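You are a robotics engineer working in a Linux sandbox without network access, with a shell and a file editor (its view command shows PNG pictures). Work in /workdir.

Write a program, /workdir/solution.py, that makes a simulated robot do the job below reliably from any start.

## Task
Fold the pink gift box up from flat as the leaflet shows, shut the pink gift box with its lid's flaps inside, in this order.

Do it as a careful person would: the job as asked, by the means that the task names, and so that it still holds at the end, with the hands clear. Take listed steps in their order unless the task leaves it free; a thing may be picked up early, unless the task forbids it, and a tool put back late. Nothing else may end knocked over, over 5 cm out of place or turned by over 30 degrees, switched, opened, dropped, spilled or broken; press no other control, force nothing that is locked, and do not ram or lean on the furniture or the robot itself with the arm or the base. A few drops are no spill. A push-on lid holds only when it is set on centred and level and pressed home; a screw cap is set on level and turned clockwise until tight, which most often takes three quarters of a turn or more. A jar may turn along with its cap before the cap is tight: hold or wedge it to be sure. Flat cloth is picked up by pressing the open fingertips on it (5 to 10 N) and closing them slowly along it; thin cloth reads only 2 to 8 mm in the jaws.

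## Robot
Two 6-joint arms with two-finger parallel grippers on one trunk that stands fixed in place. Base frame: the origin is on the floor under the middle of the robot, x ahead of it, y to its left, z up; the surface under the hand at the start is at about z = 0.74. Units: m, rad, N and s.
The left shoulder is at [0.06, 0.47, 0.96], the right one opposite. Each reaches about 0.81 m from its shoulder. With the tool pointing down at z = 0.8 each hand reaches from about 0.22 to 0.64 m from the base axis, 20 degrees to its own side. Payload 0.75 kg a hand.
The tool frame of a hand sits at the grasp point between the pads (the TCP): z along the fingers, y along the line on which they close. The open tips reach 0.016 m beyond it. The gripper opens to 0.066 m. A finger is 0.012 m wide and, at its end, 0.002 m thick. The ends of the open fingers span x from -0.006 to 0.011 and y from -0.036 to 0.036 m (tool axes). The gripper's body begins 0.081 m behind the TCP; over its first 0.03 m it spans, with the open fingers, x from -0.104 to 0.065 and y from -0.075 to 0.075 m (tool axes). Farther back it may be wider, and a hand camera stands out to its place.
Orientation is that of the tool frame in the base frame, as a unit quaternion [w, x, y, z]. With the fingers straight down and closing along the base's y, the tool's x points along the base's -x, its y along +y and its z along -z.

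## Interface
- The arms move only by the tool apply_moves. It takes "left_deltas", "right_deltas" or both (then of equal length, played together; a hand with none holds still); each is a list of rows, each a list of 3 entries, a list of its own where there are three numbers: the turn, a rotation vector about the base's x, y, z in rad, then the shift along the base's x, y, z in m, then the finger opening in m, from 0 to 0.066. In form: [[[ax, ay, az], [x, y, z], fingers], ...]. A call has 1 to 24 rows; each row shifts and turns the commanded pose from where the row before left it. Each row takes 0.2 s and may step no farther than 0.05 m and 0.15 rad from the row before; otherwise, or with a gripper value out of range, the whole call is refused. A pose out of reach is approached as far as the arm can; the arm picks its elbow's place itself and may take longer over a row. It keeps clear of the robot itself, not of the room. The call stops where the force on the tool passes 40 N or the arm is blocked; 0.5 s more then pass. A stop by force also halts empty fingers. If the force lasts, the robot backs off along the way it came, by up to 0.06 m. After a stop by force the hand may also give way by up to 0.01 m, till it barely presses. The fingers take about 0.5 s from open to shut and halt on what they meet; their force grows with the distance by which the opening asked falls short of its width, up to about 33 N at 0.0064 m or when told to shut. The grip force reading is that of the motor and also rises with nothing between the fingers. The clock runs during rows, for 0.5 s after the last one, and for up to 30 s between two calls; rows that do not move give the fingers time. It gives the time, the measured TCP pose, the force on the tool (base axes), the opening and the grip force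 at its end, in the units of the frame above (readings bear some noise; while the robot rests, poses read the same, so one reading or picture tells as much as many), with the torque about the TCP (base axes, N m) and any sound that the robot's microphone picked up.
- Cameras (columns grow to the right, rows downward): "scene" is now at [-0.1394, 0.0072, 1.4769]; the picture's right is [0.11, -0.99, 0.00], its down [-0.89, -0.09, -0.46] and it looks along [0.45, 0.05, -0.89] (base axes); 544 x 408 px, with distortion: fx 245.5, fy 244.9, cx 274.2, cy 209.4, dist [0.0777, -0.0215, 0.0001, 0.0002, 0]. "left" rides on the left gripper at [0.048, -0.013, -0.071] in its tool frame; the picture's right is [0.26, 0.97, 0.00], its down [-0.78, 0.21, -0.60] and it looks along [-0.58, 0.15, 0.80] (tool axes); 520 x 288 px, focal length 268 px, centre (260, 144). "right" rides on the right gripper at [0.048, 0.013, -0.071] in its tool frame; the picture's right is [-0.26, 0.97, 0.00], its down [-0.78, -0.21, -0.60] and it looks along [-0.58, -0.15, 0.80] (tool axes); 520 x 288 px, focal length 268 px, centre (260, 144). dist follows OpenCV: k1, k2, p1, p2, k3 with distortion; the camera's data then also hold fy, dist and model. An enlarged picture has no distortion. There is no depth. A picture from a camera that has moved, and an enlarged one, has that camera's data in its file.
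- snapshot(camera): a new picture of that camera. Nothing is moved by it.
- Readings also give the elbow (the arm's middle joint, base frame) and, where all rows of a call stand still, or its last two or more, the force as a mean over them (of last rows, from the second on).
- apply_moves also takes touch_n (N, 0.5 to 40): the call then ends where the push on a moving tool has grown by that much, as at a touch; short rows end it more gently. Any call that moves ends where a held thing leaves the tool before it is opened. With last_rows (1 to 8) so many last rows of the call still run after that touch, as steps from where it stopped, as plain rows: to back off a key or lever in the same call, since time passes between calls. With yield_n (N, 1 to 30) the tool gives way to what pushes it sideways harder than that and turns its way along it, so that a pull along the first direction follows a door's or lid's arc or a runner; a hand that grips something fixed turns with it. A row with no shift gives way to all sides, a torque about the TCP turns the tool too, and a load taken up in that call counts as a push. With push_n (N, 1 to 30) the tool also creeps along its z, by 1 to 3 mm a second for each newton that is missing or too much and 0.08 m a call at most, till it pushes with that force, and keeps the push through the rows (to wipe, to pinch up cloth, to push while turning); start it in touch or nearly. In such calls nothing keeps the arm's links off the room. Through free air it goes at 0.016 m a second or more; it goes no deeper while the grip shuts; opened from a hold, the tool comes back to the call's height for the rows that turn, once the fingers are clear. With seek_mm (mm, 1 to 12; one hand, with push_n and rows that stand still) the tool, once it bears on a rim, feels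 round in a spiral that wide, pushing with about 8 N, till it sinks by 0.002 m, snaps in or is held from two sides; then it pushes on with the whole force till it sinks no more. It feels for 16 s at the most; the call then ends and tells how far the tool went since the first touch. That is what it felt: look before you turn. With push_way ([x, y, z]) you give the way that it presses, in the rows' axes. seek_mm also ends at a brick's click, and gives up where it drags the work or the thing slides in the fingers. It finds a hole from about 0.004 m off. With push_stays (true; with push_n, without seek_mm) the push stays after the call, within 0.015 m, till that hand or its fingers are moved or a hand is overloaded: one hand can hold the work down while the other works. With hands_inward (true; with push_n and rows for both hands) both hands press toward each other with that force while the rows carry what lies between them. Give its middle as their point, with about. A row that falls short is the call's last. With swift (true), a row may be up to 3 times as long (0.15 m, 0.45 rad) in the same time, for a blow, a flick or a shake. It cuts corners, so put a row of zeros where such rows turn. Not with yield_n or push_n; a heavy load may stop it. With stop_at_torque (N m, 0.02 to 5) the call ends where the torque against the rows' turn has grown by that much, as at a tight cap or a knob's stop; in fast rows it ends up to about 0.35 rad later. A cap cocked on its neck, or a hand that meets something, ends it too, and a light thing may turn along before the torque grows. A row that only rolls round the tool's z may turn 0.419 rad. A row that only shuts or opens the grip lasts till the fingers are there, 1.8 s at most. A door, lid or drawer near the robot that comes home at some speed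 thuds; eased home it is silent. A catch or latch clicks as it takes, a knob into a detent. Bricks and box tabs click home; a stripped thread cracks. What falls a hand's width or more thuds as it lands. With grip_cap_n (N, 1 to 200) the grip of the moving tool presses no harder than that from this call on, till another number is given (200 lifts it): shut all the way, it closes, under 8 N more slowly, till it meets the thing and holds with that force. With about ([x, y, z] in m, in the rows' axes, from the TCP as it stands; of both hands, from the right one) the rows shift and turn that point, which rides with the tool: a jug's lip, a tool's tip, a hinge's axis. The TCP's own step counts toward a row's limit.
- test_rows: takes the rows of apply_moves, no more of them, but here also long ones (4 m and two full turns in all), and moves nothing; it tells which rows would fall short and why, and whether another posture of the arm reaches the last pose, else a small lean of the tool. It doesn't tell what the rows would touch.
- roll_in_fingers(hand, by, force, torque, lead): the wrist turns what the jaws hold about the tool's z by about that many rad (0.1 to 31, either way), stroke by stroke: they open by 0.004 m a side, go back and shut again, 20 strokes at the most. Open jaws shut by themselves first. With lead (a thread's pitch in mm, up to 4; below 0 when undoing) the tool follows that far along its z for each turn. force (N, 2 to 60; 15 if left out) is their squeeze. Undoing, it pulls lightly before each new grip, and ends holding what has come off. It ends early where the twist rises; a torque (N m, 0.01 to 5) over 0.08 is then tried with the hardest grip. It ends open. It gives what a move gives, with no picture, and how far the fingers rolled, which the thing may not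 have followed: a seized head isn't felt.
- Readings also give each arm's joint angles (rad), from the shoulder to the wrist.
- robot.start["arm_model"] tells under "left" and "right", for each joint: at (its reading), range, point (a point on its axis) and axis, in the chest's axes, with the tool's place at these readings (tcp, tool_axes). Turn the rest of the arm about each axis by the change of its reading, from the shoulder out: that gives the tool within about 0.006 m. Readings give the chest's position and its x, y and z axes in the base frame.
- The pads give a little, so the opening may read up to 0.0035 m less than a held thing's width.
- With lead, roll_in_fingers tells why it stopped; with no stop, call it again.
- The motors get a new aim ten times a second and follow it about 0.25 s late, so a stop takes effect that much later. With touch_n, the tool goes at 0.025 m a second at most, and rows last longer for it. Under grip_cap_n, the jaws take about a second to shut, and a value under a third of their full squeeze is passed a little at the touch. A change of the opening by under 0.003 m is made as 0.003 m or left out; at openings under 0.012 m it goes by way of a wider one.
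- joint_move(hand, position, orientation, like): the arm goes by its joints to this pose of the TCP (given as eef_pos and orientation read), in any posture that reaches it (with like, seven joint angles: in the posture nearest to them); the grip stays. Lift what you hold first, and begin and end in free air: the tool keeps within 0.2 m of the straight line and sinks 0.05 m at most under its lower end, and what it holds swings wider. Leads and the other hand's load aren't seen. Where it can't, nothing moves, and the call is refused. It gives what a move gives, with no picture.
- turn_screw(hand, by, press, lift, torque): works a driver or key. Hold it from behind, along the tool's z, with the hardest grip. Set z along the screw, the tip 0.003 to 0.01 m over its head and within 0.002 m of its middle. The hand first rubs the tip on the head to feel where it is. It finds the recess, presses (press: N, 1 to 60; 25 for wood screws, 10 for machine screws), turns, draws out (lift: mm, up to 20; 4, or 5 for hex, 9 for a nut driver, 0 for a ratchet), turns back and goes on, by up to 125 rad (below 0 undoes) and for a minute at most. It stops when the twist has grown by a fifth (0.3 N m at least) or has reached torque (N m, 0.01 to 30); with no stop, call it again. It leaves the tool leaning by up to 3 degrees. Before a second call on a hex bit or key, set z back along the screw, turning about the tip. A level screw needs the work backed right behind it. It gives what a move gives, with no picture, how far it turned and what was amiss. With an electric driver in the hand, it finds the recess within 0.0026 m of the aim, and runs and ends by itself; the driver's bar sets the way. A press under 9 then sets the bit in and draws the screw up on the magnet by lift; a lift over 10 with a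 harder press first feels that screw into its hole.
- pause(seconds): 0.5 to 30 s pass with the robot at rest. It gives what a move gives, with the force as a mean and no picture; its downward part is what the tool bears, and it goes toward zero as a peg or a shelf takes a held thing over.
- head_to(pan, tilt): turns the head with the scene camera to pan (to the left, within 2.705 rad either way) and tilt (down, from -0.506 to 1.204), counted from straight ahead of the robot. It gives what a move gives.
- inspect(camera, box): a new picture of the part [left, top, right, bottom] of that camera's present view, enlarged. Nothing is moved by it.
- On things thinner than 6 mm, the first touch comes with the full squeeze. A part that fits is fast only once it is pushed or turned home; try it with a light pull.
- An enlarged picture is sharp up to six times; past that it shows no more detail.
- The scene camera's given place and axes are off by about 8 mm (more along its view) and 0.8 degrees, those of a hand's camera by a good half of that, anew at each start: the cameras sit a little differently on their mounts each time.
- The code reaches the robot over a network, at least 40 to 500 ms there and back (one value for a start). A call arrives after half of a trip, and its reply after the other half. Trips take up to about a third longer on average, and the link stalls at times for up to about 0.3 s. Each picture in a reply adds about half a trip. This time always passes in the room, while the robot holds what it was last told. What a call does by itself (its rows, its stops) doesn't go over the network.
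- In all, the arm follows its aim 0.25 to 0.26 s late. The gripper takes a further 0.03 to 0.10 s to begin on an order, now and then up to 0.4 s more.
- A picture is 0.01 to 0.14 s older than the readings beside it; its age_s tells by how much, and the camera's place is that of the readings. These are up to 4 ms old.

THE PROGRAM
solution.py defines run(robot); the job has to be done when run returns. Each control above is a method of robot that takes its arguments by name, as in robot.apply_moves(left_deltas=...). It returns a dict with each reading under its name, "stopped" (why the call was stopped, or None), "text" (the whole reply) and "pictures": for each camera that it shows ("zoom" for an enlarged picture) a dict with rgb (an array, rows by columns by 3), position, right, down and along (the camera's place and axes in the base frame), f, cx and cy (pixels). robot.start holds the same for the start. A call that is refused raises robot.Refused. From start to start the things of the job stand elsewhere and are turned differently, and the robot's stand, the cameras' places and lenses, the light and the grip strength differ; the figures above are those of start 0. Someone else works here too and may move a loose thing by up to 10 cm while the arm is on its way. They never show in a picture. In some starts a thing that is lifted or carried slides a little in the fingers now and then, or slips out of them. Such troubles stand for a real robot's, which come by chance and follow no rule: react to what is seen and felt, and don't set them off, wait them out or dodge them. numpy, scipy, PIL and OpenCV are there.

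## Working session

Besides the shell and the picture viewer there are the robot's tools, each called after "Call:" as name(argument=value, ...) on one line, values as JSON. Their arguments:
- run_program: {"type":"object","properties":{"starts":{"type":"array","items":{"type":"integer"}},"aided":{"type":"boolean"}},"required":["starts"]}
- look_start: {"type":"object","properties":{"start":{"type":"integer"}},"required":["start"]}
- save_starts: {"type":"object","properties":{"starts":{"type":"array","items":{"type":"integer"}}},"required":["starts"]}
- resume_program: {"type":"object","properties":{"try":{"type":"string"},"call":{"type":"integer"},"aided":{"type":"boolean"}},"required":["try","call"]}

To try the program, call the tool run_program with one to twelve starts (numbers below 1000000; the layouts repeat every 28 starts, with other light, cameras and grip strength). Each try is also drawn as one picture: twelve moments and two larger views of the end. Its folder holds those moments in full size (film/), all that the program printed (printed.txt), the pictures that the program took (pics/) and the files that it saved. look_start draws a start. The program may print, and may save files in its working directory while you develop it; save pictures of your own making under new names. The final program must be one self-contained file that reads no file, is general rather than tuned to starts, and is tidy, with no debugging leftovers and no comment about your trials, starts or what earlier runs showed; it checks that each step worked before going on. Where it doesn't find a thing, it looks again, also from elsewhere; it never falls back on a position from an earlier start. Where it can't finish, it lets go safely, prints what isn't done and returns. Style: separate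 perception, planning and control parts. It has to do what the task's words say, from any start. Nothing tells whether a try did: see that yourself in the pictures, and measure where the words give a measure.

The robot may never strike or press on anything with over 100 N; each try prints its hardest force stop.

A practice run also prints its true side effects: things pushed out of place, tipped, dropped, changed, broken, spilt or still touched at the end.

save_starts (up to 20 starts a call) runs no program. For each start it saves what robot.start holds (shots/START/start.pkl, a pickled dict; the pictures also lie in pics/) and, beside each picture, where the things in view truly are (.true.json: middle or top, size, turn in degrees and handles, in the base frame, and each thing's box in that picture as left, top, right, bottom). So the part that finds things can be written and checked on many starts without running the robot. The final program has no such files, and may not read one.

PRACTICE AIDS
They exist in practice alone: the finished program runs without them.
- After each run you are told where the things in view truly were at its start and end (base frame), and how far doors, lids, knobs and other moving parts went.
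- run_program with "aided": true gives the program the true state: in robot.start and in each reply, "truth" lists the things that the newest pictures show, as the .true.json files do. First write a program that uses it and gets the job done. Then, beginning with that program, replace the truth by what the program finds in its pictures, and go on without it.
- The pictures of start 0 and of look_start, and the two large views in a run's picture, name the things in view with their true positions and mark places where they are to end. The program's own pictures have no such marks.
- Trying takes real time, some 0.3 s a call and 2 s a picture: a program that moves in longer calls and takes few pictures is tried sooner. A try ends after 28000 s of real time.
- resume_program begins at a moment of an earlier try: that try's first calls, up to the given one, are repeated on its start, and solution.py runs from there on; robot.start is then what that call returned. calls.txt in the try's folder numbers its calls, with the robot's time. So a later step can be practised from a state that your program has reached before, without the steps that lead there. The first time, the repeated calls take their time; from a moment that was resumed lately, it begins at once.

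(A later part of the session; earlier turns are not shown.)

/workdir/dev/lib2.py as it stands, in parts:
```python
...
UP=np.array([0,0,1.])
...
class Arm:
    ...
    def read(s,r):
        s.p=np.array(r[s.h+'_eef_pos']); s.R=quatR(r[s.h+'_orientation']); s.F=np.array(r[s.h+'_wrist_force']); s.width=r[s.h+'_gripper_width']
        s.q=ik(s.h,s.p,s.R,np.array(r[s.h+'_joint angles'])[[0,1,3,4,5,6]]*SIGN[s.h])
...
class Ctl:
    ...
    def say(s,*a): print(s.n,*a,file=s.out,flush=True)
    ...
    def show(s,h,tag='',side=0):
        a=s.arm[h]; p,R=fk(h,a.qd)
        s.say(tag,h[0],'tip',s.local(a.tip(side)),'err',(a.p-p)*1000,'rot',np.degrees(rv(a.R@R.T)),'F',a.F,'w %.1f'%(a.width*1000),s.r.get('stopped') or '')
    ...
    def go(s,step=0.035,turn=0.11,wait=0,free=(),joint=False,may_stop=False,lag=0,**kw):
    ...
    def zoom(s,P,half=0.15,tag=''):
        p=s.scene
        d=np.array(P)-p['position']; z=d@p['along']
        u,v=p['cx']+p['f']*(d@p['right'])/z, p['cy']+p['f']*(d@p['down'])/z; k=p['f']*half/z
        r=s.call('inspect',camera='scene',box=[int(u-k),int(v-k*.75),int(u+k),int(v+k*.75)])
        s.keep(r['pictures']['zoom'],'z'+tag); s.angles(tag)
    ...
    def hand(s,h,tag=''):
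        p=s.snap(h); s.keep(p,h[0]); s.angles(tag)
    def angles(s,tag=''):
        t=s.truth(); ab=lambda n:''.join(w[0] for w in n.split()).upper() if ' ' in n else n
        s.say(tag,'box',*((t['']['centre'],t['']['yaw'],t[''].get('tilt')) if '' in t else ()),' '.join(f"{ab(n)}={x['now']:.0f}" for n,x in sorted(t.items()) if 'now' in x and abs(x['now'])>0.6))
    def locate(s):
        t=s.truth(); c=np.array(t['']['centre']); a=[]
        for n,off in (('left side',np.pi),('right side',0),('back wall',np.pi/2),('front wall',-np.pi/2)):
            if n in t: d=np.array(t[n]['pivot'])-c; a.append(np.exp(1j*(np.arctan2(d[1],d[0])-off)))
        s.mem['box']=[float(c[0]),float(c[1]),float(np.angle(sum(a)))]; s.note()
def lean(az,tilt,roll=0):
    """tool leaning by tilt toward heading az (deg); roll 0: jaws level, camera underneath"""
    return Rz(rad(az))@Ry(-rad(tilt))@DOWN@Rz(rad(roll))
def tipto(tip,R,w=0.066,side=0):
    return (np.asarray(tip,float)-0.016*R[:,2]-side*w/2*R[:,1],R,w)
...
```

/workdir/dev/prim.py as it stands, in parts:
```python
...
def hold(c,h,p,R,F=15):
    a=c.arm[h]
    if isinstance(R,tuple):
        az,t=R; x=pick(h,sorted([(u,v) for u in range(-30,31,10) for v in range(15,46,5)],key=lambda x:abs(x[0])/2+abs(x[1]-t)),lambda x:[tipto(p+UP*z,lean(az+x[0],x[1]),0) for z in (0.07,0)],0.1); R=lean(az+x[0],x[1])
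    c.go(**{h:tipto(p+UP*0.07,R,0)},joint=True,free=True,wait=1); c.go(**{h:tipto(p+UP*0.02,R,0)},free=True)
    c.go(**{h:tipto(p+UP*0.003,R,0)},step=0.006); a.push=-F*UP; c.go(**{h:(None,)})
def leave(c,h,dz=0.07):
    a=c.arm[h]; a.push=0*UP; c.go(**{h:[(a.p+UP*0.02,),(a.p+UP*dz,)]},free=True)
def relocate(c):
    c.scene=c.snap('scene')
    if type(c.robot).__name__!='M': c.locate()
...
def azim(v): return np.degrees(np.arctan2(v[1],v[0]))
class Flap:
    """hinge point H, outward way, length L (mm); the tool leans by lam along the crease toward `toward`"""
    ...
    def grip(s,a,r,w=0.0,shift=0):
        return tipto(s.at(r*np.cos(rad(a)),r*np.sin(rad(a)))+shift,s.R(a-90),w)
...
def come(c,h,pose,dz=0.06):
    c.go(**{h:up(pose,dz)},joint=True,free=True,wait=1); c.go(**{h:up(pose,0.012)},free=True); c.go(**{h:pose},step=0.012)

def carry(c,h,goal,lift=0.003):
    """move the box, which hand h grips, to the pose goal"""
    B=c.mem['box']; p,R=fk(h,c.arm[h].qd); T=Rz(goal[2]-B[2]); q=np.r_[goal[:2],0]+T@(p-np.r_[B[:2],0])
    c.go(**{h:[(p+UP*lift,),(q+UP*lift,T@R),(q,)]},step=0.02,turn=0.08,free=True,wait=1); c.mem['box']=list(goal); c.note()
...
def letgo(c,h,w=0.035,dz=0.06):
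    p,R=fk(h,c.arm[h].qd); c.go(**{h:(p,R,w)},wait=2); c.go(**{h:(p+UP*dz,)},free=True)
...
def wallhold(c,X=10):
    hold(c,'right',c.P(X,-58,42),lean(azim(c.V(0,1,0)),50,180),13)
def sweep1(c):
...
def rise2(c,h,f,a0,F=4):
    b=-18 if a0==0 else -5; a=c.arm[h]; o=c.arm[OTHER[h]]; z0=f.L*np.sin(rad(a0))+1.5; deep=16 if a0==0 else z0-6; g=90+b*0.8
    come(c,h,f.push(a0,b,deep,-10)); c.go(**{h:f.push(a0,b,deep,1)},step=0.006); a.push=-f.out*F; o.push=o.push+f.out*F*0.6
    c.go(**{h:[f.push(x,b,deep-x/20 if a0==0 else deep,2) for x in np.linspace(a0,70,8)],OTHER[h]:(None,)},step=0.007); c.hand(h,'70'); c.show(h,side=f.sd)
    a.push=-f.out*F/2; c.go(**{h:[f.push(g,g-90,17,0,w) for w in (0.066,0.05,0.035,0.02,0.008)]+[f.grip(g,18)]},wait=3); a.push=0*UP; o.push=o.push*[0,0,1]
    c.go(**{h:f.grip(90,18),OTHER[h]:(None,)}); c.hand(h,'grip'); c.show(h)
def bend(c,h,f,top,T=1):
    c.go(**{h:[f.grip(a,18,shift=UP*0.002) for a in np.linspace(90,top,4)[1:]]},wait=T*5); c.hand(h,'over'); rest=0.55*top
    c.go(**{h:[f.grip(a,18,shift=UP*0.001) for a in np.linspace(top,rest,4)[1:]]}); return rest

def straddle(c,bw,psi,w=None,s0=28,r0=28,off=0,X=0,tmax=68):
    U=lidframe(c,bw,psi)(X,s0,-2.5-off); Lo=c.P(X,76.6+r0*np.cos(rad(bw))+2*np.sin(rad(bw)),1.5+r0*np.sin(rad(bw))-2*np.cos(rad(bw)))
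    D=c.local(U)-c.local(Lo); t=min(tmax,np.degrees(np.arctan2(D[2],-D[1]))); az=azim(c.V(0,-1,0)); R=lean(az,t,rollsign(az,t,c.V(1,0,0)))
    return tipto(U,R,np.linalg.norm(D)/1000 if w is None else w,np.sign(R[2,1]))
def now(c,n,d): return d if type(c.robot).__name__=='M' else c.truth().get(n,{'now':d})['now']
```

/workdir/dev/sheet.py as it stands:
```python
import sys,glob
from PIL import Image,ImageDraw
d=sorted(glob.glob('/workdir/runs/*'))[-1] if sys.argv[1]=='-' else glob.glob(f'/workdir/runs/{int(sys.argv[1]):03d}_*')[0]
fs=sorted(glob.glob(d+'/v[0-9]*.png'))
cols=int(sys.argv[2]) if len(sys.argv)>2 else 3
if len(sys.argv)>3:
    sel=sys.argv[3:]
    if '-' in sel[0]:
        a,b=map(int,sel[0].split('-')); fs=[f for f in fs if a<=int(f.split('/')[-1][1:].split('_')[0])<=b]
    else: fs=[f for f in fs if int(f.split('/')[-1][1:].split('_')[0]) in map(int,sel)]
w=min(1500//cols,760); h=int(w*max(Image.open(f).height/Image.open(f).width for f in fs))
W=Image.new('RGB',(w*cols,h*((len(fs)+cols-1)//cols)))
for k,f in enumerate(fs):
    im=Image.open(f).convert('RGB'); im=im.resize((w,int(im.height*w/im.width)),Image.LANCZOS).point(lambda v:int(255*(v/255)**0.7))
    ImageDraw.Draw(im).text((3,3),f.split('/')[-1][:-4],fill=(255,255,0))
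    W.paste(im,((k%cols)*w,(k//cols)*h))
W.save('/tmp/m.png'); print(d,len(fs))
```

Call:
resume_program(try="runs/044_start0", call=311, aided=true)

```text
start 0: the program ran to its end; ended at 473 s after 14 calls; force stops 0; side effects: gift box lid is still touched; gift box right dust is still touched; picture: runs/045_start0/film.png
truly, at the start (base frame, m): pink gift box middle [0.471, 0.002, 0.741], turned -1.0 degrees; pink gift box left front ear middle [0.356, -0.096, 0.741], turned to -0.0 degrees (shut 90.0, open 0.0); pink gift box inner wall middle [0.468, -0.146, 0.741], turned to 0.0 degrees (shut 90.0, open 0.0); pink gift box wall top middle [0.468, -0.122, 0.741], turned to -0.0 degrees (shut 90.0, open 0.0); pink gift box left back ear middle [0.36, 0.102, 0.741], turned to 0.0 degrees (shut 90.0, open 0.0); pink gift box front wall middle [0.469, -0.097, 0.741], turned to -0.0 degrees (shut 90.0, open 0.0); pink gift box left lid wing middle [0.372, 0.198, 0.741], turned to 0.0 degrees (shut 90.0, open 0.0); pink gift box left side middle [0.358, 0.004, 0.741], turned to 0.0 degrees (shut 90.0, open 0.0); pink gift box back wall middle [0.473, 0.1, 0.741], turned to -0.0 degrees (shut 90.0, open 0.0); pink gift box lid middle [0.475, 0.193, 0.741], turned to 0.0 degrees (shut 90.0, open 0.0); pink gift box right front ear middle [0.582, -0.101, 0.741], turned to -0.0 degrees (shut 90.0, open 0.0); pink gift box lid flap middle [0.477, 0.281, 0.741], turned to 0.0 degrees (shut 90.0, open 0.0); pink gift box right side middle [0.584, -0.001, 0.741], turned to 0.0 degrees (shut 90.0, open 0.0); pink gift box right back ear middle [0.586, 0.097, 0.741], turned to 0.0 degrees (shut 90.0, open 0.0); pink gift box right lid wing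 middle [0.579, 0.193, 0.741], turned to 0.0 degrees (shut 90.0, open 0.0); leaflet middle [0.743, -0.09, 0.873], turned -89.0 degrees
truly, at the end (base frame, m): pink gift box middle [0.421, -0.179, 0.742], turned 6.0 degrees; pink gift box back wall middle [0.411, -0.081, 0.741], turned to -0.0 degrees (shut 90.0, open 0.0); pink gift box right lid wing middle [0.499, 0.024, 0.753], turned to 45.5 degrees (shut 90.0, open 0.0); pink gift box lid middle [0.402, 0.011, 0.741], turned to 0.0 degrees (shut 90.0, open 0.0); pink gift box left back ear middle [0.346, -0.109, 0.763], turned to 79.5 degrees (shut 90.0, open 0.0); pink gift box left lid wing middle [0.317, 0.005, 0.758], turned to 96.5 degrees (shut 90.0, open 0.0); pink gift box right back ear middle [0.481, -0.097, 0.763], turned to 84.8 degrees (shut 90.0, open 0.0); pink gift box lid flap middle [0.393, 0.1, 0.742], turned to 1.0 degrees (shut 90.0, open 0.0); pink gift box left side middle [0.33, -0.188, 0.763], turned to 89.5 degrees (shut 90.0, open 0.0); pink gift box right side middle [0.513, -0.169, 0.763], turned to 89.0 degrees (shut 90.0, open 0.0); pink gift box inner wall middle [0.429, -0.248, 0.764], turned to 90.9 degrees (shut 90.0, open 0.0); pink gift box wall top middle [0.429, -0.252, 0.785], turned to 88.1 degrees (shut 90.0, open 0.0); pink gift box front wall middle [0.429, -0.255, 0.763], turned to 89.3 degrees (shut 90.0, open 0.0); leaflet middle [0.743, -0.09, 0.873], turned -89.0 degrees
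truly, parts that move: pink gift box left front ear turns from 90 (shut) to 0 (open) degrees: -0 at the start, -0 to -0 on the way, -0 at the end; pink gift box inner wall turns from 90 (shut) to 0 (open) degrees: 0 at the start, 0 to 90.9 on the way, 90.9 at the end; pink gift box wall top turns from 90 (shut) to 0 (open) degrees: -0 at the start, -0 to 88.1 on the way, 88.1 at the end; pink gift box left back ear turns from 90 (shut) to 0 (open) degrees: 0 at the start, 0 to 79.5 on the way, 79.5 at the end; pink gift box front wall turns from 90 (shut) to 0 (open) degrees: -0 at the start, -0 to 89.3 on the way, 89.3 at the end; pink gift box left lid wing turns from 90 (shut) to 0 (open) degrees: 0 at the start, 0 to 96.6 on the way, 96.5 at the end; pink gift box left side turns from 90 (shut) to 0 (open) degrees: 0 at the start, 0 to 89.5 on the way, 89.5 at the end; pink gift box back wall turns from 90 (shut) to 0 (open) degrees: -0 at the start, -0.2 to -0 on the way, -0 at the end
```

```bash
cd /workdir; dev/o; python3 dev/sheet.py - 4
```

```text
315 open box [0.425, -0.181, 0.741] 5.0 0 LBE=80 LLW=96 LF=1 RLW=54
315 left lean (25, 15) 0.17
320 pin box [0.425, -0.181, 0.742] 5.0 0 LBE=80 LLW=96 LF=1 RBE=85 RLW=55
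322 114 box [0.423, -0.18, 0.742] 5.0 0 LBE=80 LLW=96 LF=1 RBE=85 RLW=54
323 !! stopped in row 4 (left hand): the arm was blocked (hand on the other arm); the commanded pose is now the measured one
323 ValueError: stopped
325 box [0.421, -0.179, 0.742] 6.0 0 LBE=80 LLW=96 LF=1 RBE=85 RLW=46
/workdir/runs/045_start0 3
```

```bash
cd /workdir; python3 dev/sheet.py - 3; cat dev/sheet.py; python3 - <<'E'
import pickle,numpy as np
L=pickle.load(open('runs/045_start0/log.pkl','rb'))
np.set_printoptions(precision=4,suppress=True)
for e in L:
    r=e['r']
    if 'left_eef_pos' in r: print(e['n'],r['left_eef_pos'],r['left_wrist_force'],r['left_gripper_width'])
E
```

```text
/workdir/runs/045_start0 3
import sys,glob
from PIL import Image,ImageDraw
d=sorted(glob.glob('/workdir/runs/*'))[-1] if sys.argv[1]=='-' else glob.glob(f'/workdir/runs/{int(sys.argv[1]):03d}_*')[0]
fs=sorted(glob.glob(d+'/v[0-9]*.png'))
cols=int(sys.argv[2]) if len(sys.argv)>2 else 3
if len(sys.argv)>3:
    sel=sys.argv[3:]
    if '-' in sel[0]:
        a,b=map(int,sel[0].split('-')); fs=[f for f in fs if a<=int(f.split('/')[-1][1:].split('_')[0])<=b]
    else: fs=[f for f in fs if int(f.split('/')[-1][1:].split('_')[0]) in map(int,sel)]
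w=min(1500//cols,760); h=int(w*max(Image.open(f).height/Image.open(f).width for f in fs))
W=Image.new('RGB',(w*cols,h*((len(fs)+cols-1)//cols)))
for k,f in enumerate(fs):
    im=Image.open(f).convert('RGB'); im=im.resize((w,int(im.height*w/im.width)),Image.LANCZOS).point(lambda v:int(255*(v/255)**0.7))
    ImageDraw.Draw(im).text((3,3),f.split('/')[-1][:-4],fill=(255,255,0))
    W.paste(im,((k%cols)*w,(k//cols)*h))
W.save('/tmp/m.png'); print(d,len(fs))
313 [0.494, 0.0486, 0.7787] [-13.0, 10.6, 3.2] 0.002
314 [0.4957, 0.048, 0.7835] [-2.2, 1.7, -4.8] 0.0659
316 [0.4878, 0.0472, 0.7819] [12.1, -9.8, -4.2] 0.0659
317 [0.4874, 0.051, 0.7768] [6.8, -4.3, 5.7] 0.0659
318 [0.4845, 0.0552, 0.769] [13.8, -9.5, 22.3] 0.0654
319 [0.4842, 0.0557, 0.7694] [18.0, -11.3, 9.5] 0.0637
321 [0.4915, 0.0841, 0.768] [18.0, 0.4, 6.0] 0.0398
323 [0.4978, 0.087, 0.7706] [1.7, -2.3, -0.2] 0.0224
```

View /tmp/m.png

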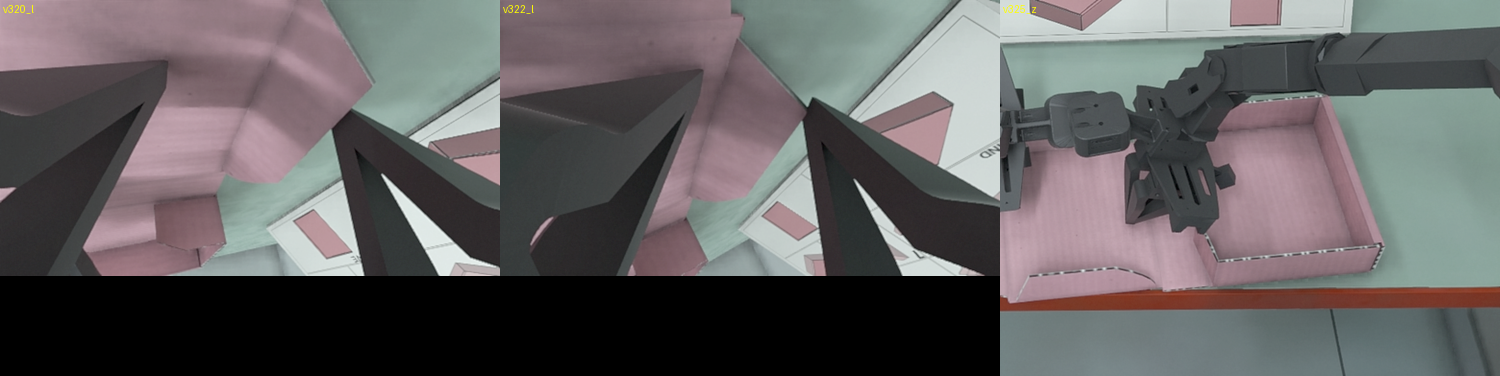

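```bash
cd /workdir; cat > dev/e22.py <<'E'
def main(c):
    P,V=c.P,c.V; c.locate(); p='left'; g='right'; W=lambda Y:Flap(P(87,Y,1.5),V(1,0,0),35,V(0,-1,0),(25,15))
    far=W(219); leave(c,g); c.go(right=tipto(P(-60,-20,130),lean(90,20)),joint=True)
    c.go(left=[far.grip(a,18,shift=UP*0.002) for a in (105,120,135)],wait=1); c.hand(p,'135'); c.show(p)
    for a in (145,152,158,164):
        r=c.go(left=far.grip(a,18,shift=UP*0.004),wait=2,may_stop=True); c.zoom(P(20,219,20),0.13,'%d'%a); c.show(p)
        if r['stopped']: break
    c.go(left=[far.grip(a,18,shift=UP*0.002) for a in (140,120,105,90)],free=True); c.go(left=far.grip(90,18,0.03),wait=3); relocate(c); c.angles('set'); far=W(215)
    c.go(left=[far.grip(90,18,0.03),far.grip(90,18)],wait=3); carry(c,p,(0.352,-0.09,0)); letgo(c,p); relocate(c); c.say(c.mem['box'])
    hold(c,g,P(15,180,3),(azim(V(0,1,0)),35),13)
    f=Flap(P(-58,262.7,1.5),V(0,1,0),35,V(1,0,0),(0,0)); rise2(c,p,f,0); leave(c,g); hold(c,g,P(10,-15,3),lean(azim(V(0,1,0)),40,180),13); bend(c,p,f,110); letgo(c,p,0.05); relocate(c); c.say(c.mem['box'])
    sweep1(c); leave(c,g); relocate(c); c.angles('rest')
E
dev/b e22 044 311; tail -3 /tmp/mock/out.txt
```

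```text
ok 24 lines t=73 {'left': [0.571, 0.347], 'right': [0.534, 0.474]} near singular: []
367  l tip [-93.7  -1.4 147.3] err [-30.2  -6.5   8.9] rot [-3.4  4.1 -3.5] F [ 16.4 -13.8  -5.1] w 0.0 
370 free box [0.424, -0.182, 0.742] 5.0 0 IW=91 LBE=80 LLW=96 LS=90 LF=1 RBE=85 RFE=90 RLW=92 RS=89 WT=88
372 rest box [0.424, -0.182, 0.742] 5.0 0 IW=91 LBE=80 LLW=96 LS=90 LF=1 RBE=85 RFE=90 RLW=92 RS=89 WT=88
```

Call:
resume_program(try="runs/044_start0", call=311, aided=true)

```text
start 0: the program ran to its end; ended at 548 s after 59 calls; force stops 1, the hardest at 50 N; side effects: none; picture: runs/046_start0/film.png
truly, at the start (base frame, m): pink gift box middle [0.471, 0.002, 0.741], turned -1.0 degrees; pink gift box left front ear middle [0.356, -0.096, 0.741], turned to -0.0 degrees (shut 90.0, open 0.0); pink gift box inner wall middle [0.468, -0.146, 0.741], turned to 0.0 degrees (shut 90.0, open 0.0); pink gift box wall top middle [0.468, -0.122, 0.741], turned to -0.0 degrees (shut 90.0, open 0.0); pink gift box left back ear middle [0.36, 0.102, 0.741], turned to 0.0 degrees (shut 90.0, open 0.0); pink gift box front wall middle [0.469, -0.097, 0.741], turned to -0.0 degrees (shut 90.0, open 0.0); pink gift box left lid wing middle [0.372, 0.198, 0.741], turned to 0.0 degrees (shut 90.0, open 0.0); pink gift box left side middle [0.358, 0.004, 0.741], turned to 0.0 degrees (shut 90.0, open 0.0); pink gift box back wall middle [0.473, 0.1, 0.741], turned to -0.0 degrees (shut 90.0, open 0.0); pink gift box lid middle [0.475, 0.193, 0.741], turned to 0.0 degrees (shut 90.0, open 0.0); pink gift box right front ear middle [0.582, -0.101, 0.741], turned to -0.0 degrees (shut 90.0, open 0.0); pink gift box lid flap middle [0.477, 0.281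, 0.741], turned to 0.0 degrees (shut 90.0, open 0.0); pink gift box right side middle [0.584, -0.001, 0.741], turned to 0.0 degrees (shut 90.0, open 0.0); pink gift box right back ear middle [0.586, 0.097, 0.741], turned to 0.0 degrees (shut 90.0, open 0.0); pink gift box right lid wing middle [0.579, 0.193, 0.741], turned to 0.0 degrees (shut 90.0, open 0.0); leaflet middle [0.743, -0.09, 0.873], turned -89.0 degrees
truly, at the end (base frame, m): pink gift box middle [0.35, -0.126, 0.741], turned 28.0 degrees; pink gift box wall top middle [0.385, -0.191, 0.785], turned to 88.0 degrees (shut 90.0, open 0.0); pink gift box inner wall middle [0.383, -0.187, 0.764], turned to 91.0 degrees (shut 90.0, open 0.0); pink gift box front wall middle [0.387, -0.194, 0.763], turned to 89.3 degrees (shut 90.0, open 0.0); pink gift box right side middle [0.431, -0.082, 0.763], turned to 88.9 degrees (shut 90.0, open 0.0); pink gift box right back ear middle [0.374, -0.028, 0.763], turned to 85.5 degrees (shut 90.0, open 0.0); pink gift box lid flap middle [0.256, 0.051, 0.88], turned to 57.5 degrees (shut 90.0, open 0.0); pink gift box left side middle [0.269, -0.169, 0.763], turned to 88.9 degrees (shut 90.0, open 0.0); pink gift box back wall middle [0.304, -0.04, 0.746], turned to 12.8 degrees (shut 90.0, open 0.0); pink gift box left back ear middle [0.254, -0.09, 0.763], turned to 79.9 degrees (shut 90.0, open 0.0); pink gift box right lid wing middle [0.358, 0.05, 0.82], turned to 80.9 degrees (shut 90.0, open 0.0); pink gift box lid middle [0.274, 0.017, 0.808], turned to 39.4 degrees (shut 90.0, open 0.0); pink gift box left lid wing middle [0.204, -0.033, 0.82], turned to 96.1 degrees (shut 90.0, open 0.0); leaflet middle [0.743, -0.09, 0.873], turned -89.0 degrees
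truly, parts that move: pink gift box left front ear turns from 90 (shut) to 0 (open) degrees: -0 at the start, -0 to -0 on the way, -0 at the end; pink gift box inner wall turns from 90 (shut) to 0 (open) degrees: 0 at the start, 0 to 91 on the way, 91 at the end; pink gift box wall top turns from 90 (shut) to 0 (open) degrees: -0 at the start, -0 to 88.1 on the way, 88 at the end; pink gift box left back ear turns from 90 (shut) to 0 (open) degrees: 0 at the start, 0 to 90.2 on the way, 79.9 at the end; pink gift box front wall turns from 90 (shut) to 0 (open) degrees: -0 at the start, -0 to 89.3 on the way, 89.3 at the end; pink gift box left lid wing turns from 90 (shut) to 0 (open) degrees: 0 at the start, 0 to 96.5 on the way, 96.1 at the end; pink gift box left side turns from 90 (shut) to 0 (open) degrees: 0 at the start, 0 to 89.5 on the way, 88.9 at the end; pink gift box back wall turns from 90 (shut) to 0 (open) degrees: -0 at the start, -0.6 to 34.5 on the way, 12.8 at the end
```

```bash
cd /workdir; dev/o; python3 dev/sheet.py - 4
```

```text
316 135 box [0.368, -0.188, 0.742] -3.0 1 LBE=80 LLW=96 lid=-1 LF=1 RLW=132
316 l tip [59.1 216.1 15.2] err [-14. -3.2 -0.5] rot [-0.4 3.1 -4.3] F [2.4 -0.8 1.9] w 1.8 
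318 145 box [0.368, -0.188, 0.742] -3.0 0 LBE=80 LLW=96 LF=1 RLW=140
318 l tip [58.6 217.2 13.6] err [-12.6 -2. -1.3] rot [0.3 4.1 -4.2] F [-0.7 1.9 5.5] w 1.8 
320 152 box [0.363, -0.192, 0.746] -4.0 5 LBE=80 LLW=96 LF=1 RLW=143
320 l tip [58.1 211.4 24.1] err [-11.7 -7.5 10.9] rot [1.1 3. -5.4] F [-4.7 3.7 24.4] w 2.0 
321 !! stopped in row 3 (left hand): the force on the tool passed its limit at 50 N 
322 158 box [0.356, -0.197, 0.748] -7.0 9 LBE=80 LLW=96 LF=1 RLW=143
322 l tip [55.4 203.7 35.3] err [-0. -0. -0.] rot [0. -0. -0.] F [0.5 -2. 2.3] w 2.0 stopped in row 3 (left hand): the force on the tool passed its li
325 set box [0.411, -0.185, 0.742] 3.0 0 LBE=80 LLW=96 LF=1 RBE=85 RLW=83
330 [0.352, -0.091, 0.008008777206833007]
340 70 box [0.357, -0.088, 0.742] 2.0 0 LBE=79 LLW=96 lid=1 LF=83 RLW=83
340 l tip [-57.6 269.8 20.7] err [0.7 -0.2 -1.7] rot [-0.6 0.3 0.3] F [-1.9 8.7 -8.5] w 65.9 
343 grip box [0.374, -0.092, 0.742] 7.0 0 LBE=79 LLW=96 LF=90 RLW=83
343 l tip [-62. 257.4 23.1] err [-3.3 -4.7 3.6] rot [-2.3 2.4 1.7] F [-7.2 12.2 19.8] w 2.9 
351 over box [0.342, -0.106, 0.742] -1.0 1 LBE=79 LLW=96 LF=107 RLW=83
355 [0.337, -0.101, -0.030506813852533794]
361 45 box [0.338, -0.103, 0.741] -2.0 0 BW=24 LBE=80 LLW=96 lid=25 LF=58 RBE=85 RLW=83
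363 100 box [0.338, -0.103, 0.741] -2.0 0 BW=25 LBE=81 LLW=96 lid=83 LF=58 RBE=85 RLW=83
365 end box [0.35, -0.126, 0.741] 28.0 0 BW=34 LBE=90 LLW=96 lid=79 LF=58 RBE=86 RLW=81
365 l tip [-56.4 13.2 132.3] err [6.2 7.2 -5.3] rot [0.7 1.5 -0.3] F [-5.2 19.7 10.6] w 0.0 
368 free box [0.351, -0.126, 0.741] 28.0 0 BW=13 LBE=80 LLW=96 lid=40 LF=58 RBE=86 RLW=81
370 rest box [0.35, -0.126, 0.741] 28.0 0 BW=13 LBE=80 LLW=96 lid=39 LF=58 RBE=86 RLW=81
/workdir/runs/046_start0 11
```

View /tmp/m.png

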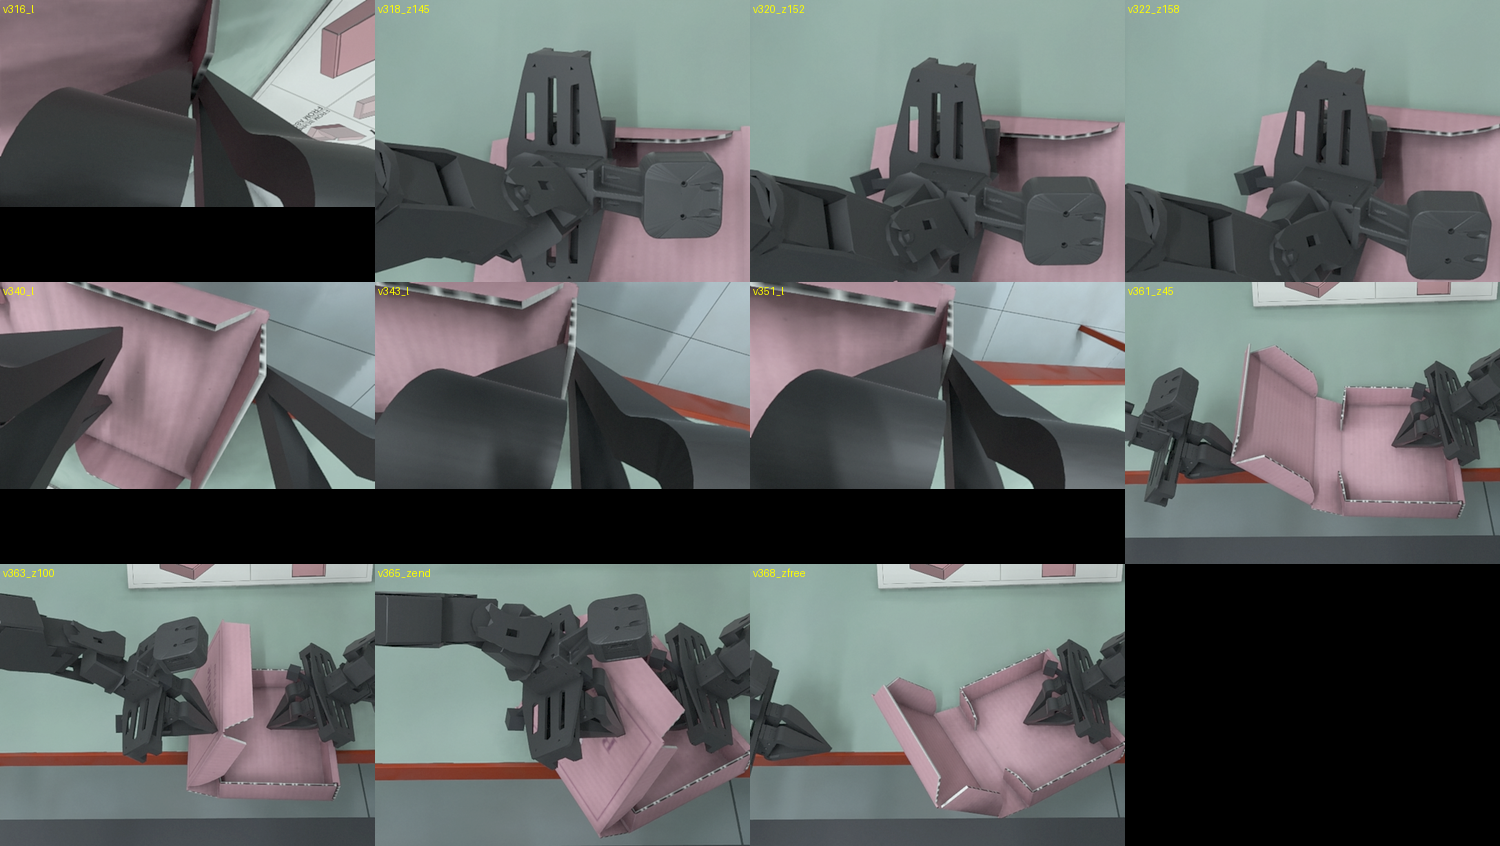

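```bash
cd /workdir; cat >> dev/prim.py <<'E'
def frontcarry(c,h,goal):
    f=Flap(c.P(0,-73.2,1.5),c.V(0,-1,0),43,c.V(1,0,0),(0,0)); come(c,h,f.grip(90,22,0.045),0.05); c.go(**{h:f.grip(90,22)},wait=3); carry(c,h,goal); letgo(c,h,0.04); relocate(c)
def behind(c,s0):
    bw=now(c,'back wall',20); lam=now(c,'lid',42); p=straddle(c,bw,bw+lam,0,s0); sh=lambda y,z:(p[0]+c.V(0,y,z),p[1],0)
    c.go(left=sh(0.13,0.05),joint=True,free=True,wait=1); c.go(left=[sh(0.09,0.01),sh(0.04,0.003)],free=True); c.go(left=p,step=0.012); return bw,lam
def backoff(c,d=0.07):
    a=c.arm['left']; a.push=0*UP; c.go(left=(a.p+c.V(0,d,0),),free=True)
E
cat > dev/e23.py <<'E'
def main(c):
    P,V=c.P,c.V; c.locate(); p='left'; g='right'; a=c.arm[p]; b=c.arm[g]; Z=lambda t:c.zoom(P(0,20,50),0.19,t)
    c.go(left=(a.p+[0,0.05,0.03],)); frontcarry(c,g,(0.385,-0.10,0))
    hold(c,g,P(0,-15,3),lean(azim(V(0,1,0)),40,180),13)
    bw,lam=behind(c,36); Z('at'); c.show(p)
    c.go(left=[straddle(c,x,x+l,0,36) for x,l in ((30,45),(45,49))],step=0.012); Z('45'); c.show(p)
    c.go(left=[straddle(c,x,x+l,0,36) for x,l in ((60,52),(72,53))],step=0.012,wait=3); Z('72'); c.show(p)
    c.go(left=[straddle(c,x,x+l,0,36) for x,l in ((50,45),(30,40))],step=0.025); backoff(c); leave(c,g); relocate(c); c.angles('rest')
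    wallhold(c,0); bw,lam=behind(c,30); Z('at')
    c.go(left=[straddle(c,x,x+l,w,30) for x,l,w in ((55,46,0.01),(70,48,0.035),(80,50,None))],step=0.012); Z('80'); c.show(p)
    a.push=V(0,-4,0); b.push=b.push+V(0,2,0)
    c.go(left=[straddle(c,x,x+l,None,30) for x,l in ((86,50),(91,50))],right=(None,),step=0.006); Z('90'); c.show(p); c.show(g)
    for psi in (148,156):
        a.push=V(0,-4,-3); c.go(left=straddle(c,91,psi,None,30),step=0.006,wait=1); Z('%d'%psi); c.show(p)
E
dev/b e23 046 370; tail -3 /tmp/mock/out.txt
```

```text
ok 17 lines t=45 {'left': [0.48, 0.558], 'right': [0.445, 0.57]} near singular: []
410  l tip [-9.8 54.4 61.2] err [ -9.6 -10.3  14.9] rot [-1.3 -0.5 -1.5] F [ 3.7 -4.  -6.6] w 42.2 
412 156 box [0.35, -0.126, 0.741] 28.0 0 BW=13 FW=89 IW=91 LBE=80 LLW=96 LS=89 lid=39 LF=58 RBE=86 RLW=81 RS=89 WT=88
412  l tip [-10.4  52.7  59.8] err [-10.2 -10.8  15.3] rot [-1.5 -0.4 -1.6] F [ 3.7 -4.  -6.6] w 41.1 
```

Call:
resume_program(try="runs/046_start0", call=370, aided=true)

```text
start 0: the program ran to its end; ended at 578 s after 18 calls; force stops 2, the hardest at 50 N; side effects: gift box roll is still touched; picture: runs/047_start0/film.png
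truly, at the start (base frame, m): pink gift box middle [0.471, 0.002, 0.741], turned -1.0 degrees; pink gift box left front ear middle [0.356, -0.096, 0.741], turned to -0.0 degrees (shut 90.0, open 0.0); pink gift box inner wall middle [0.468, -0.146, 0.741], turned to 0.0 degrees (shut 90.0, open 0.0); pink gift box wall top middle [0.468, -0.122, 0.741], turned to -0.0 degrees (shut 90.0, open 0.0); pink gift box left back ear middle [0.36, 0.102, 0.741], turned to 0.0 degrees (shut 90.0, open 0.0); pink gift box front wall middle [0.469, -0.097, 0.741], turned to -0.0 degrees (shut 90.0, open 0.0); pink gift box left lid wing middle [0.372, 0.198, 0.741], turned to 0.0 degrees (shut 90.0, open 0.0); pink gift box left side middle [0.358, 0.004, 0.741], turned to 0.0 degrees (shut 90.0, open 0.0); pink gift box back wall middle [0.473, 0.1, 0.741], turned to -0.0 degrees (shut 90.0, open 0.0); pink gift box lid middle [0.475, 0.193, 0.741], turned to 0.0 degrees (shut 90.0, open 0.0); pink gift box right front ear middle [0.582, -0.101, 0.741], turned to -0.0 degrees (shut 90.0, open 0.0); pink gift box lid flap middle [0.477, 0.281, 0.741], turned to 0.0 degrees (shut 90.0, open 0.0); pink gift box right side middle [0.584, -0.001, 0.741], turned to 0.0 degrees (shut 90.0, open 0.0); pink gift box right back ear middle [0.586, 0.097, 0.741], turned to 0.0 degrees (shut 90.0, open 0.0); pink gift box right lid wing middle [0.579, 0.193, 0.741], turned to 0.0 degrees (shut 90.0, open 0.0); leaflet middle [0.743, -0.09, 0.873], turned -89.0 degrees
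truly, at the end (base frame, m): pink gift box middle [0.389, -0.11, 0.741], turned 3.0 degrees; pink gift box inner wall middle [0.392, -0.18, 0.763], turned to 88.7 degrees (shut 90.0, open 0.0); pink gift box lid middle [0.381, 0.058, 0.801], turned to 36.3 degrees (shut 90.0, open 0.0); pink gift box wall top middle [0.392, -0.184, 0.785], turned to 90.4 degrees (shut 90.0, open 0.0); pink gift box front wall middle [0.392, -0.187, 0.763], turned to 89.3 degrees (shut 90.0, open 0.0); pink gift box lid flap middle [0.38, 0.103, 0.87], turned to 57.5 degrees (shut 90.0, open 0.0); pink gift box right side middle [0.481, -0.106, 0.763], turned to 89.1 degrees (shut 90.0, open 0.0); pink gift box left side middle [0.297, -0.114, 0.763], turned to 89.1 degrees (shut 90.0, open 0.0); pink gift box left lid wing middle [0.297, 0.044, 0.815], turned to 96.1 degrees (shut 90.0, open 0.0); pink gift box right back ear middle [0.453, -0.032, 0.763], turned to 85.3 degrees (shut 90.0, open 0.0); pink gift box left back ear middle [0.318, -0.036, 0.763], turned to 79.8 degrees (shut 90.0, open 0.0); pink gift box back wall middle [0.385, -0.012, 0.745], turned to 10.4 degrees (shut 90.0, open 0.0); pink gift box right lid wing middle [0.471, 0.052, 0.814], turned to 80.9 degrees (shut 90.0, open 0.0); leaflet middle [0.743, -0.09, 0.873], turned -89.0 degrees
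truly, parts that move: pink gift box left front ear turns from 90 (shut) to 0 (open) degrees: -0 at the start, -0 to -0 on the way, -0 at the end; pink gift box inner wall turns from 90 (shut) to 0 (open) degrees: 0 at the start, 0 to 93.8 on the way, 88.7 at the end; pink gift box wall top turns from 90 (shut) to 0 (open) degrees: -0 at the start, -0 to 90.4 on the way, 90.4 at the end; pink gift box left back ear turns from 90 (shut) to 0 (open) degrees: 0 at the start, 0 to 90.2 on the way, 79.8 at the end; pink gift box front wall turns from 90 (shut) to 0 (open) degrees: -0 at the start, -0 to 89.3 on the way, 89.3 at the end; pink gift box left lid wing turns from 90 (shut) to 0 (open) degrees: 0 at the start, 0 to 96.5 on the way, 96.1 at the end; pink gift box left side turns from 90 (shut) to 0 (open) degrees: 0 at the start, 0 to 89.5 on the way, 89.1 at the end; pink gift box back wall turns from 90 (shut) to 0 (open) degrees: -0 at the start, -0.6 to 34.5 on the way, 10.4 at the end
```

```bash
cd /workdir; dev/o; python3 dev/sheet.py - 4
```

```text
386 !! stopped in row 4 (left hand): the force on the tool passed its limit at 40 N 
386 ValueError: stopped
388 box [0.389, -0.11, 0.741] 3.0 0 BW=10 IW=89 LBE=80 LLW=96 lid=36 LF=58 RBE=85 RLW=81 WT=90
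/workdir/runs/047_start0 1
```

View /tmp/m.png

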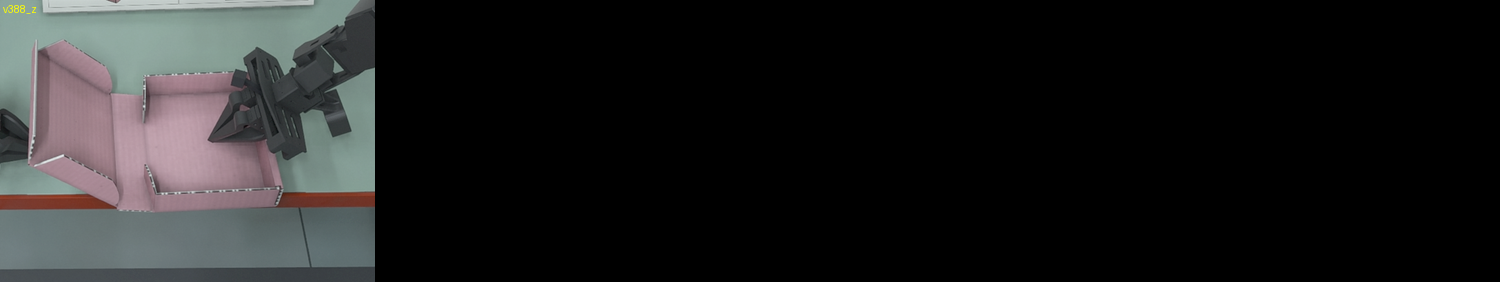

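```bash
cd /workdir; python3 - <<'E'
s=open('dev/e23.py').read()
s=s.replace("    c.go(left=(a.p+[0,0.05,0.03],)); frontcarry(c,g,(0.385,-0.10,0))\n","").replace("P(0,-15,3),lean(azim(V(0,1,0)),40,180)","P(0,-8,3),lean(azim(V(0,1,0)),38,180)").replace("behind(c,36)","behind(c,65)").replace(",0,36)",",0,65)").replace("behind(c,30)","behind(c,32)").replace(",30) for",",32) for").replace("None,30)","None,32)")
open('dev/e23.py','w').write(s)
E
grep -n "" runs/047_start0/calls.txt | sed -n '372,388p' | cut -c1-90; python3 - <<'E'
import pickle
for e in pickle.load(open('/workdir/runs/047_start0/log.pkl','rb')): print(e['n'],e['name'],list(e['args'])[:2],end='; ')
E
```

```text
372:372 549.0 s apply_moves
373:373 554.2 s apply_moves
374:374 555.4 s apply_moves
375:375 556.3 s apply_moves
376:376 558.0 s apply_moves
377:377 560.8 s apply_moves
378:378 562.1 s apply_moves
379:379 563.3 s apply_moves
380:380 563.6 s snapshot
381:381 567.9 s apply_moves
382:382 569.0 s apply_moves
383:383 570.4 s apply_moves
384:384 571.5 s apply_moves
385:385 575.4 s apply_moves
386:386 577.2 s apply_moves
387:387 577.5 s snapshot
388:388 577.8 s inspect
371 snapshot ['camera']; 372 apply_moves ['left_deltas']; 373 apply_moves ['right_deltas']; 374 apply_moves ['right_deltas']; 375 apply_moves ['right_deltas']; 376 apply_moves ['right_deltas']; 377 apply_moves ['right_deltas']; 378 apply_moves ['right_deltas']; 379 apply_moves ['right_deltas']; 380 snapshot ['camera']; 381 apply_moves ['right_deltas']; 382 apply_moves ['right_deltas']; 383 apply_moves ['right_deltas']; 384 apply_moves ['right_deltas']; 385 apply_moves ['left_deltas']; 386 apply_moves ['left_deltas']; 387 snapshot ['camera']; 388 inspect ['camera', 'box']; 
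```

```bash
cd /workdir; dev/b e23 047 380
```

```text
ok 17 lines t=33 {'left': [0.485, 0.516], 'right': [0.442, 0.594]} near singular: []
```

Call:
resume_program(try="runs/047_start0", call=380, aided=true)

```text
start 0: the program ran to its end; ended at 599 s after 25 calls; force stops 1, the hardest at 40 N; side effects: gift box roll is still touched; picture: runs/048_start0/film.png
truly, at the start (base frame, m): pink gift box middle [0.471, 0.002, 0.741], turned -1.0 degrees; pink gift box left front ear middle [0.356, -0.096, 0.741], turned to -0.0 degrees (shut 90.0, open 0.0); pink gift box inner wall middle [0.468, -0.146, 0.741], turned to 0.0 degrees (shut 90.0, open 0.0); pink gift box wall top middle [0.468, -0.122, 0.741], turned to -0.0 degrees (shut 90.0, open 0.0); pink gift box left back ear middle [0.36, 0.102, 0.741], turned to 0.0 degrees (shut 90.0, open 0.0); pink gift box front wall middle [0.469, -0.097, 0.741], turned to -0.0 degrees (shut 90.0, open 0.0); pink gift box left lid wing middle [0.372, 0.198, 0.741], turned to 0.0 degrees (shut 90.0, open 0.0); pink gift box left side middle [0.358, 0.004, 0.741], turned to 0.0 degrees (shut 90.0, open 0.0); pink gift box back wall middle [0.473, 0.1, 0.741], turned to -0.0 degrees (shut 90.0, open 0.0); pink gift box lid middle [0.475, 0.193, 0.741], turned to 0.0 degrees (shut 90.0, open 0.0); pink gift box right front ear middle [0.582, -0.101, 0.741], turned to -0.0 degrees (shut 90.0, open 0.0); pink gift box lid flap middle [0.477, 0.281, 0.741], turned to 0.0 degrees (shut 90.0, open 0.0); pink gift box right side middle [0.584, -0.001, 0.741], turned to 0.0 degrees (shut 90.0, open 0.0); pink gift box right back ear middle [0.586, 0.097, 0.741], turned to 0.0 degrees (shut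 90.0, open 0.0); pink gift box right lid wing middle [0.579, 0.193, 0.741], turned to 0.0 degrees (shut 90.0, open 0.0); leaflet middle [0.743, -0.09, 0.873], turned -89.0 degrees
truly, at the end (base frame, m): pink gift box middle [0.392, -0.123, 0.741], turned 0.0 degrees; pink gift box wall top middle [0.392, -0.196, 0.785], turned to 85.4 degrees (shut 90.0, open 0.0); pink gift box inner wall middle [0.392, -0.193, 0.764], turned to 93.6 degrees (shut 90.0, open 0.0); pink gift box front wall middle [0.392, -0.2, 0.763], turned to 89.3 degrees (shut 90.0, open 0.0); pink gift box lid middle [0.391, 0.038, 0.809], turned to 40.9 degrees (shut 90.0, open 0.0); pink gift box left lid wing middle [0.305, 0.026, 0.82], turned to 96.1 degrees (shut 90.0, open 0.0); pink gift box lid flap middle [0.39, 0.074, 0.882], turned to 57.5 degrees (shut 90.0, open 0.0); pink gift box back wall middle [0.391, -0.025, 0.746], turned to 12.6 degrees (shut 90.0, open 0.0); pink gift box left side middle [0.3, -0.123, 0.763], turned to 88.8 degrees (shut 90.0, open 0.0); pink gift box right side middle [0.484, -0.122, 0.763], turned to 88.8 degrees (shut 90.0, open 0.0); pink gift box right lid wing middle [0.48, 0.028, 0.82], turned to 80.4 degrees (shut 90.0, open 0.0); pink gift box left back ear middle [0.323, -0.046, 0.763], turned to 79.9 degrees (shut 90.0, open 0.0); pink gift box right back ear middle [0.459, -0.047, 0.763], turned to 85.5 degrees (shut 90.0, open 0.0); leaflet middle [0.743, -0.09, 0.873], turned -89.0 degrees
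truly, parts that move: pink gift box left front ear turns from 90 (shut) to 0 (open) degrees: -0 at the start, -0 to -0 on the way, -0 at the end; pink gift box inner wall turns from 90 (shut) to 0 (open) degrees: 0 at the start, 0 to 93.8 on the way, 93.6 at the end; pink gift box wall top turns from 90 (shut) to 0 (open) degrees: -0 at the start, -0 to 88 on the way, 85.4 at the end; pink gift box left back ear turns from 90 (shut) to 0 (open) degrees: 0 at the start, 0 to 91.8 on the way, 79.9 at the end; pink gift box front wall turns from 90 (shut) to 0 (open) degrees: -0 at the start, -0 to 90.6 on the way, 89.3 at the end; pink gift box left lid wing turns from 90 (shut) to 0 (open) degrees: 0 at the start, 0 to 96.1 on the way, 96.1 at the end; pink gift box left side turns from 90 (shut) to 0 (open) degrees: 0 at the start, 0 to 88.9 on the way, 88.8 at the end; pink gift box back wall turns from 90 (shut) to 0 (open) degrees: -0 at the start, -0 to 31.2 on the way, 12.6 at the end
```

```bash
cd /workdir; dev/o; python3 dev/sheet.py - 4
```

```text
389 at box [0.389, -0.111, 0.741] 3.0 0 BW=12 IW=94 LBE=80 LLW=96 lid=38 LF=58 RBE=85 RLW=81 WT=85
389 l tip [-0.9 161.6 56.1] err [-0.9 -1.4 -1.8] rot [0. 0.1 0.1] F [-4.8 4.5 4.2] w 0.0 
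391 45 box [0.388, -0.111, 0.741] 3.0 0 BW=24 IW=94 LBE=80 LLW=96 lid=77 LF=58 RBE=85 RLW=81 WT=85
391 l tip [2.3 105.5 93.1] err [2.3 0.6 -3.8] rot [0.2 0.6 0.4] F [-5.8 7. 3.] w 0.0 
393 72 box [0.393, -0.122, 0.741] 1.0 0 BW=31 IW=94 LBE=92 LLW=96 lid=82 LF=58 RBE=86 RLW=80 WT=85
393 l tip [35.6 78.4 93.7] err [33.5 25.2 -3.2] rot [0.4 0.5 4.2] F [-6.5 21.7 8.7] w 0.0 
397 rest box [0.392, -0.123, 0.741] 0.0 0 BW=13 IW=94 LBE=80 LLW=96 lid=41 LF=58 RBE=86 RLW=80 WT=85
403 !! stopped in row 4 (left hand): the force on the tool passed its limit at 40 N 
403 ValueError: stopped
405 box [0.392, -0.123, 0.741] 0.0 0 BW=13 IW=94 LBE=80 LLW=96 lid=41 LF=58 RBE=86 RLW=80 WT=85
/workdir/runs/048_start0 4
```

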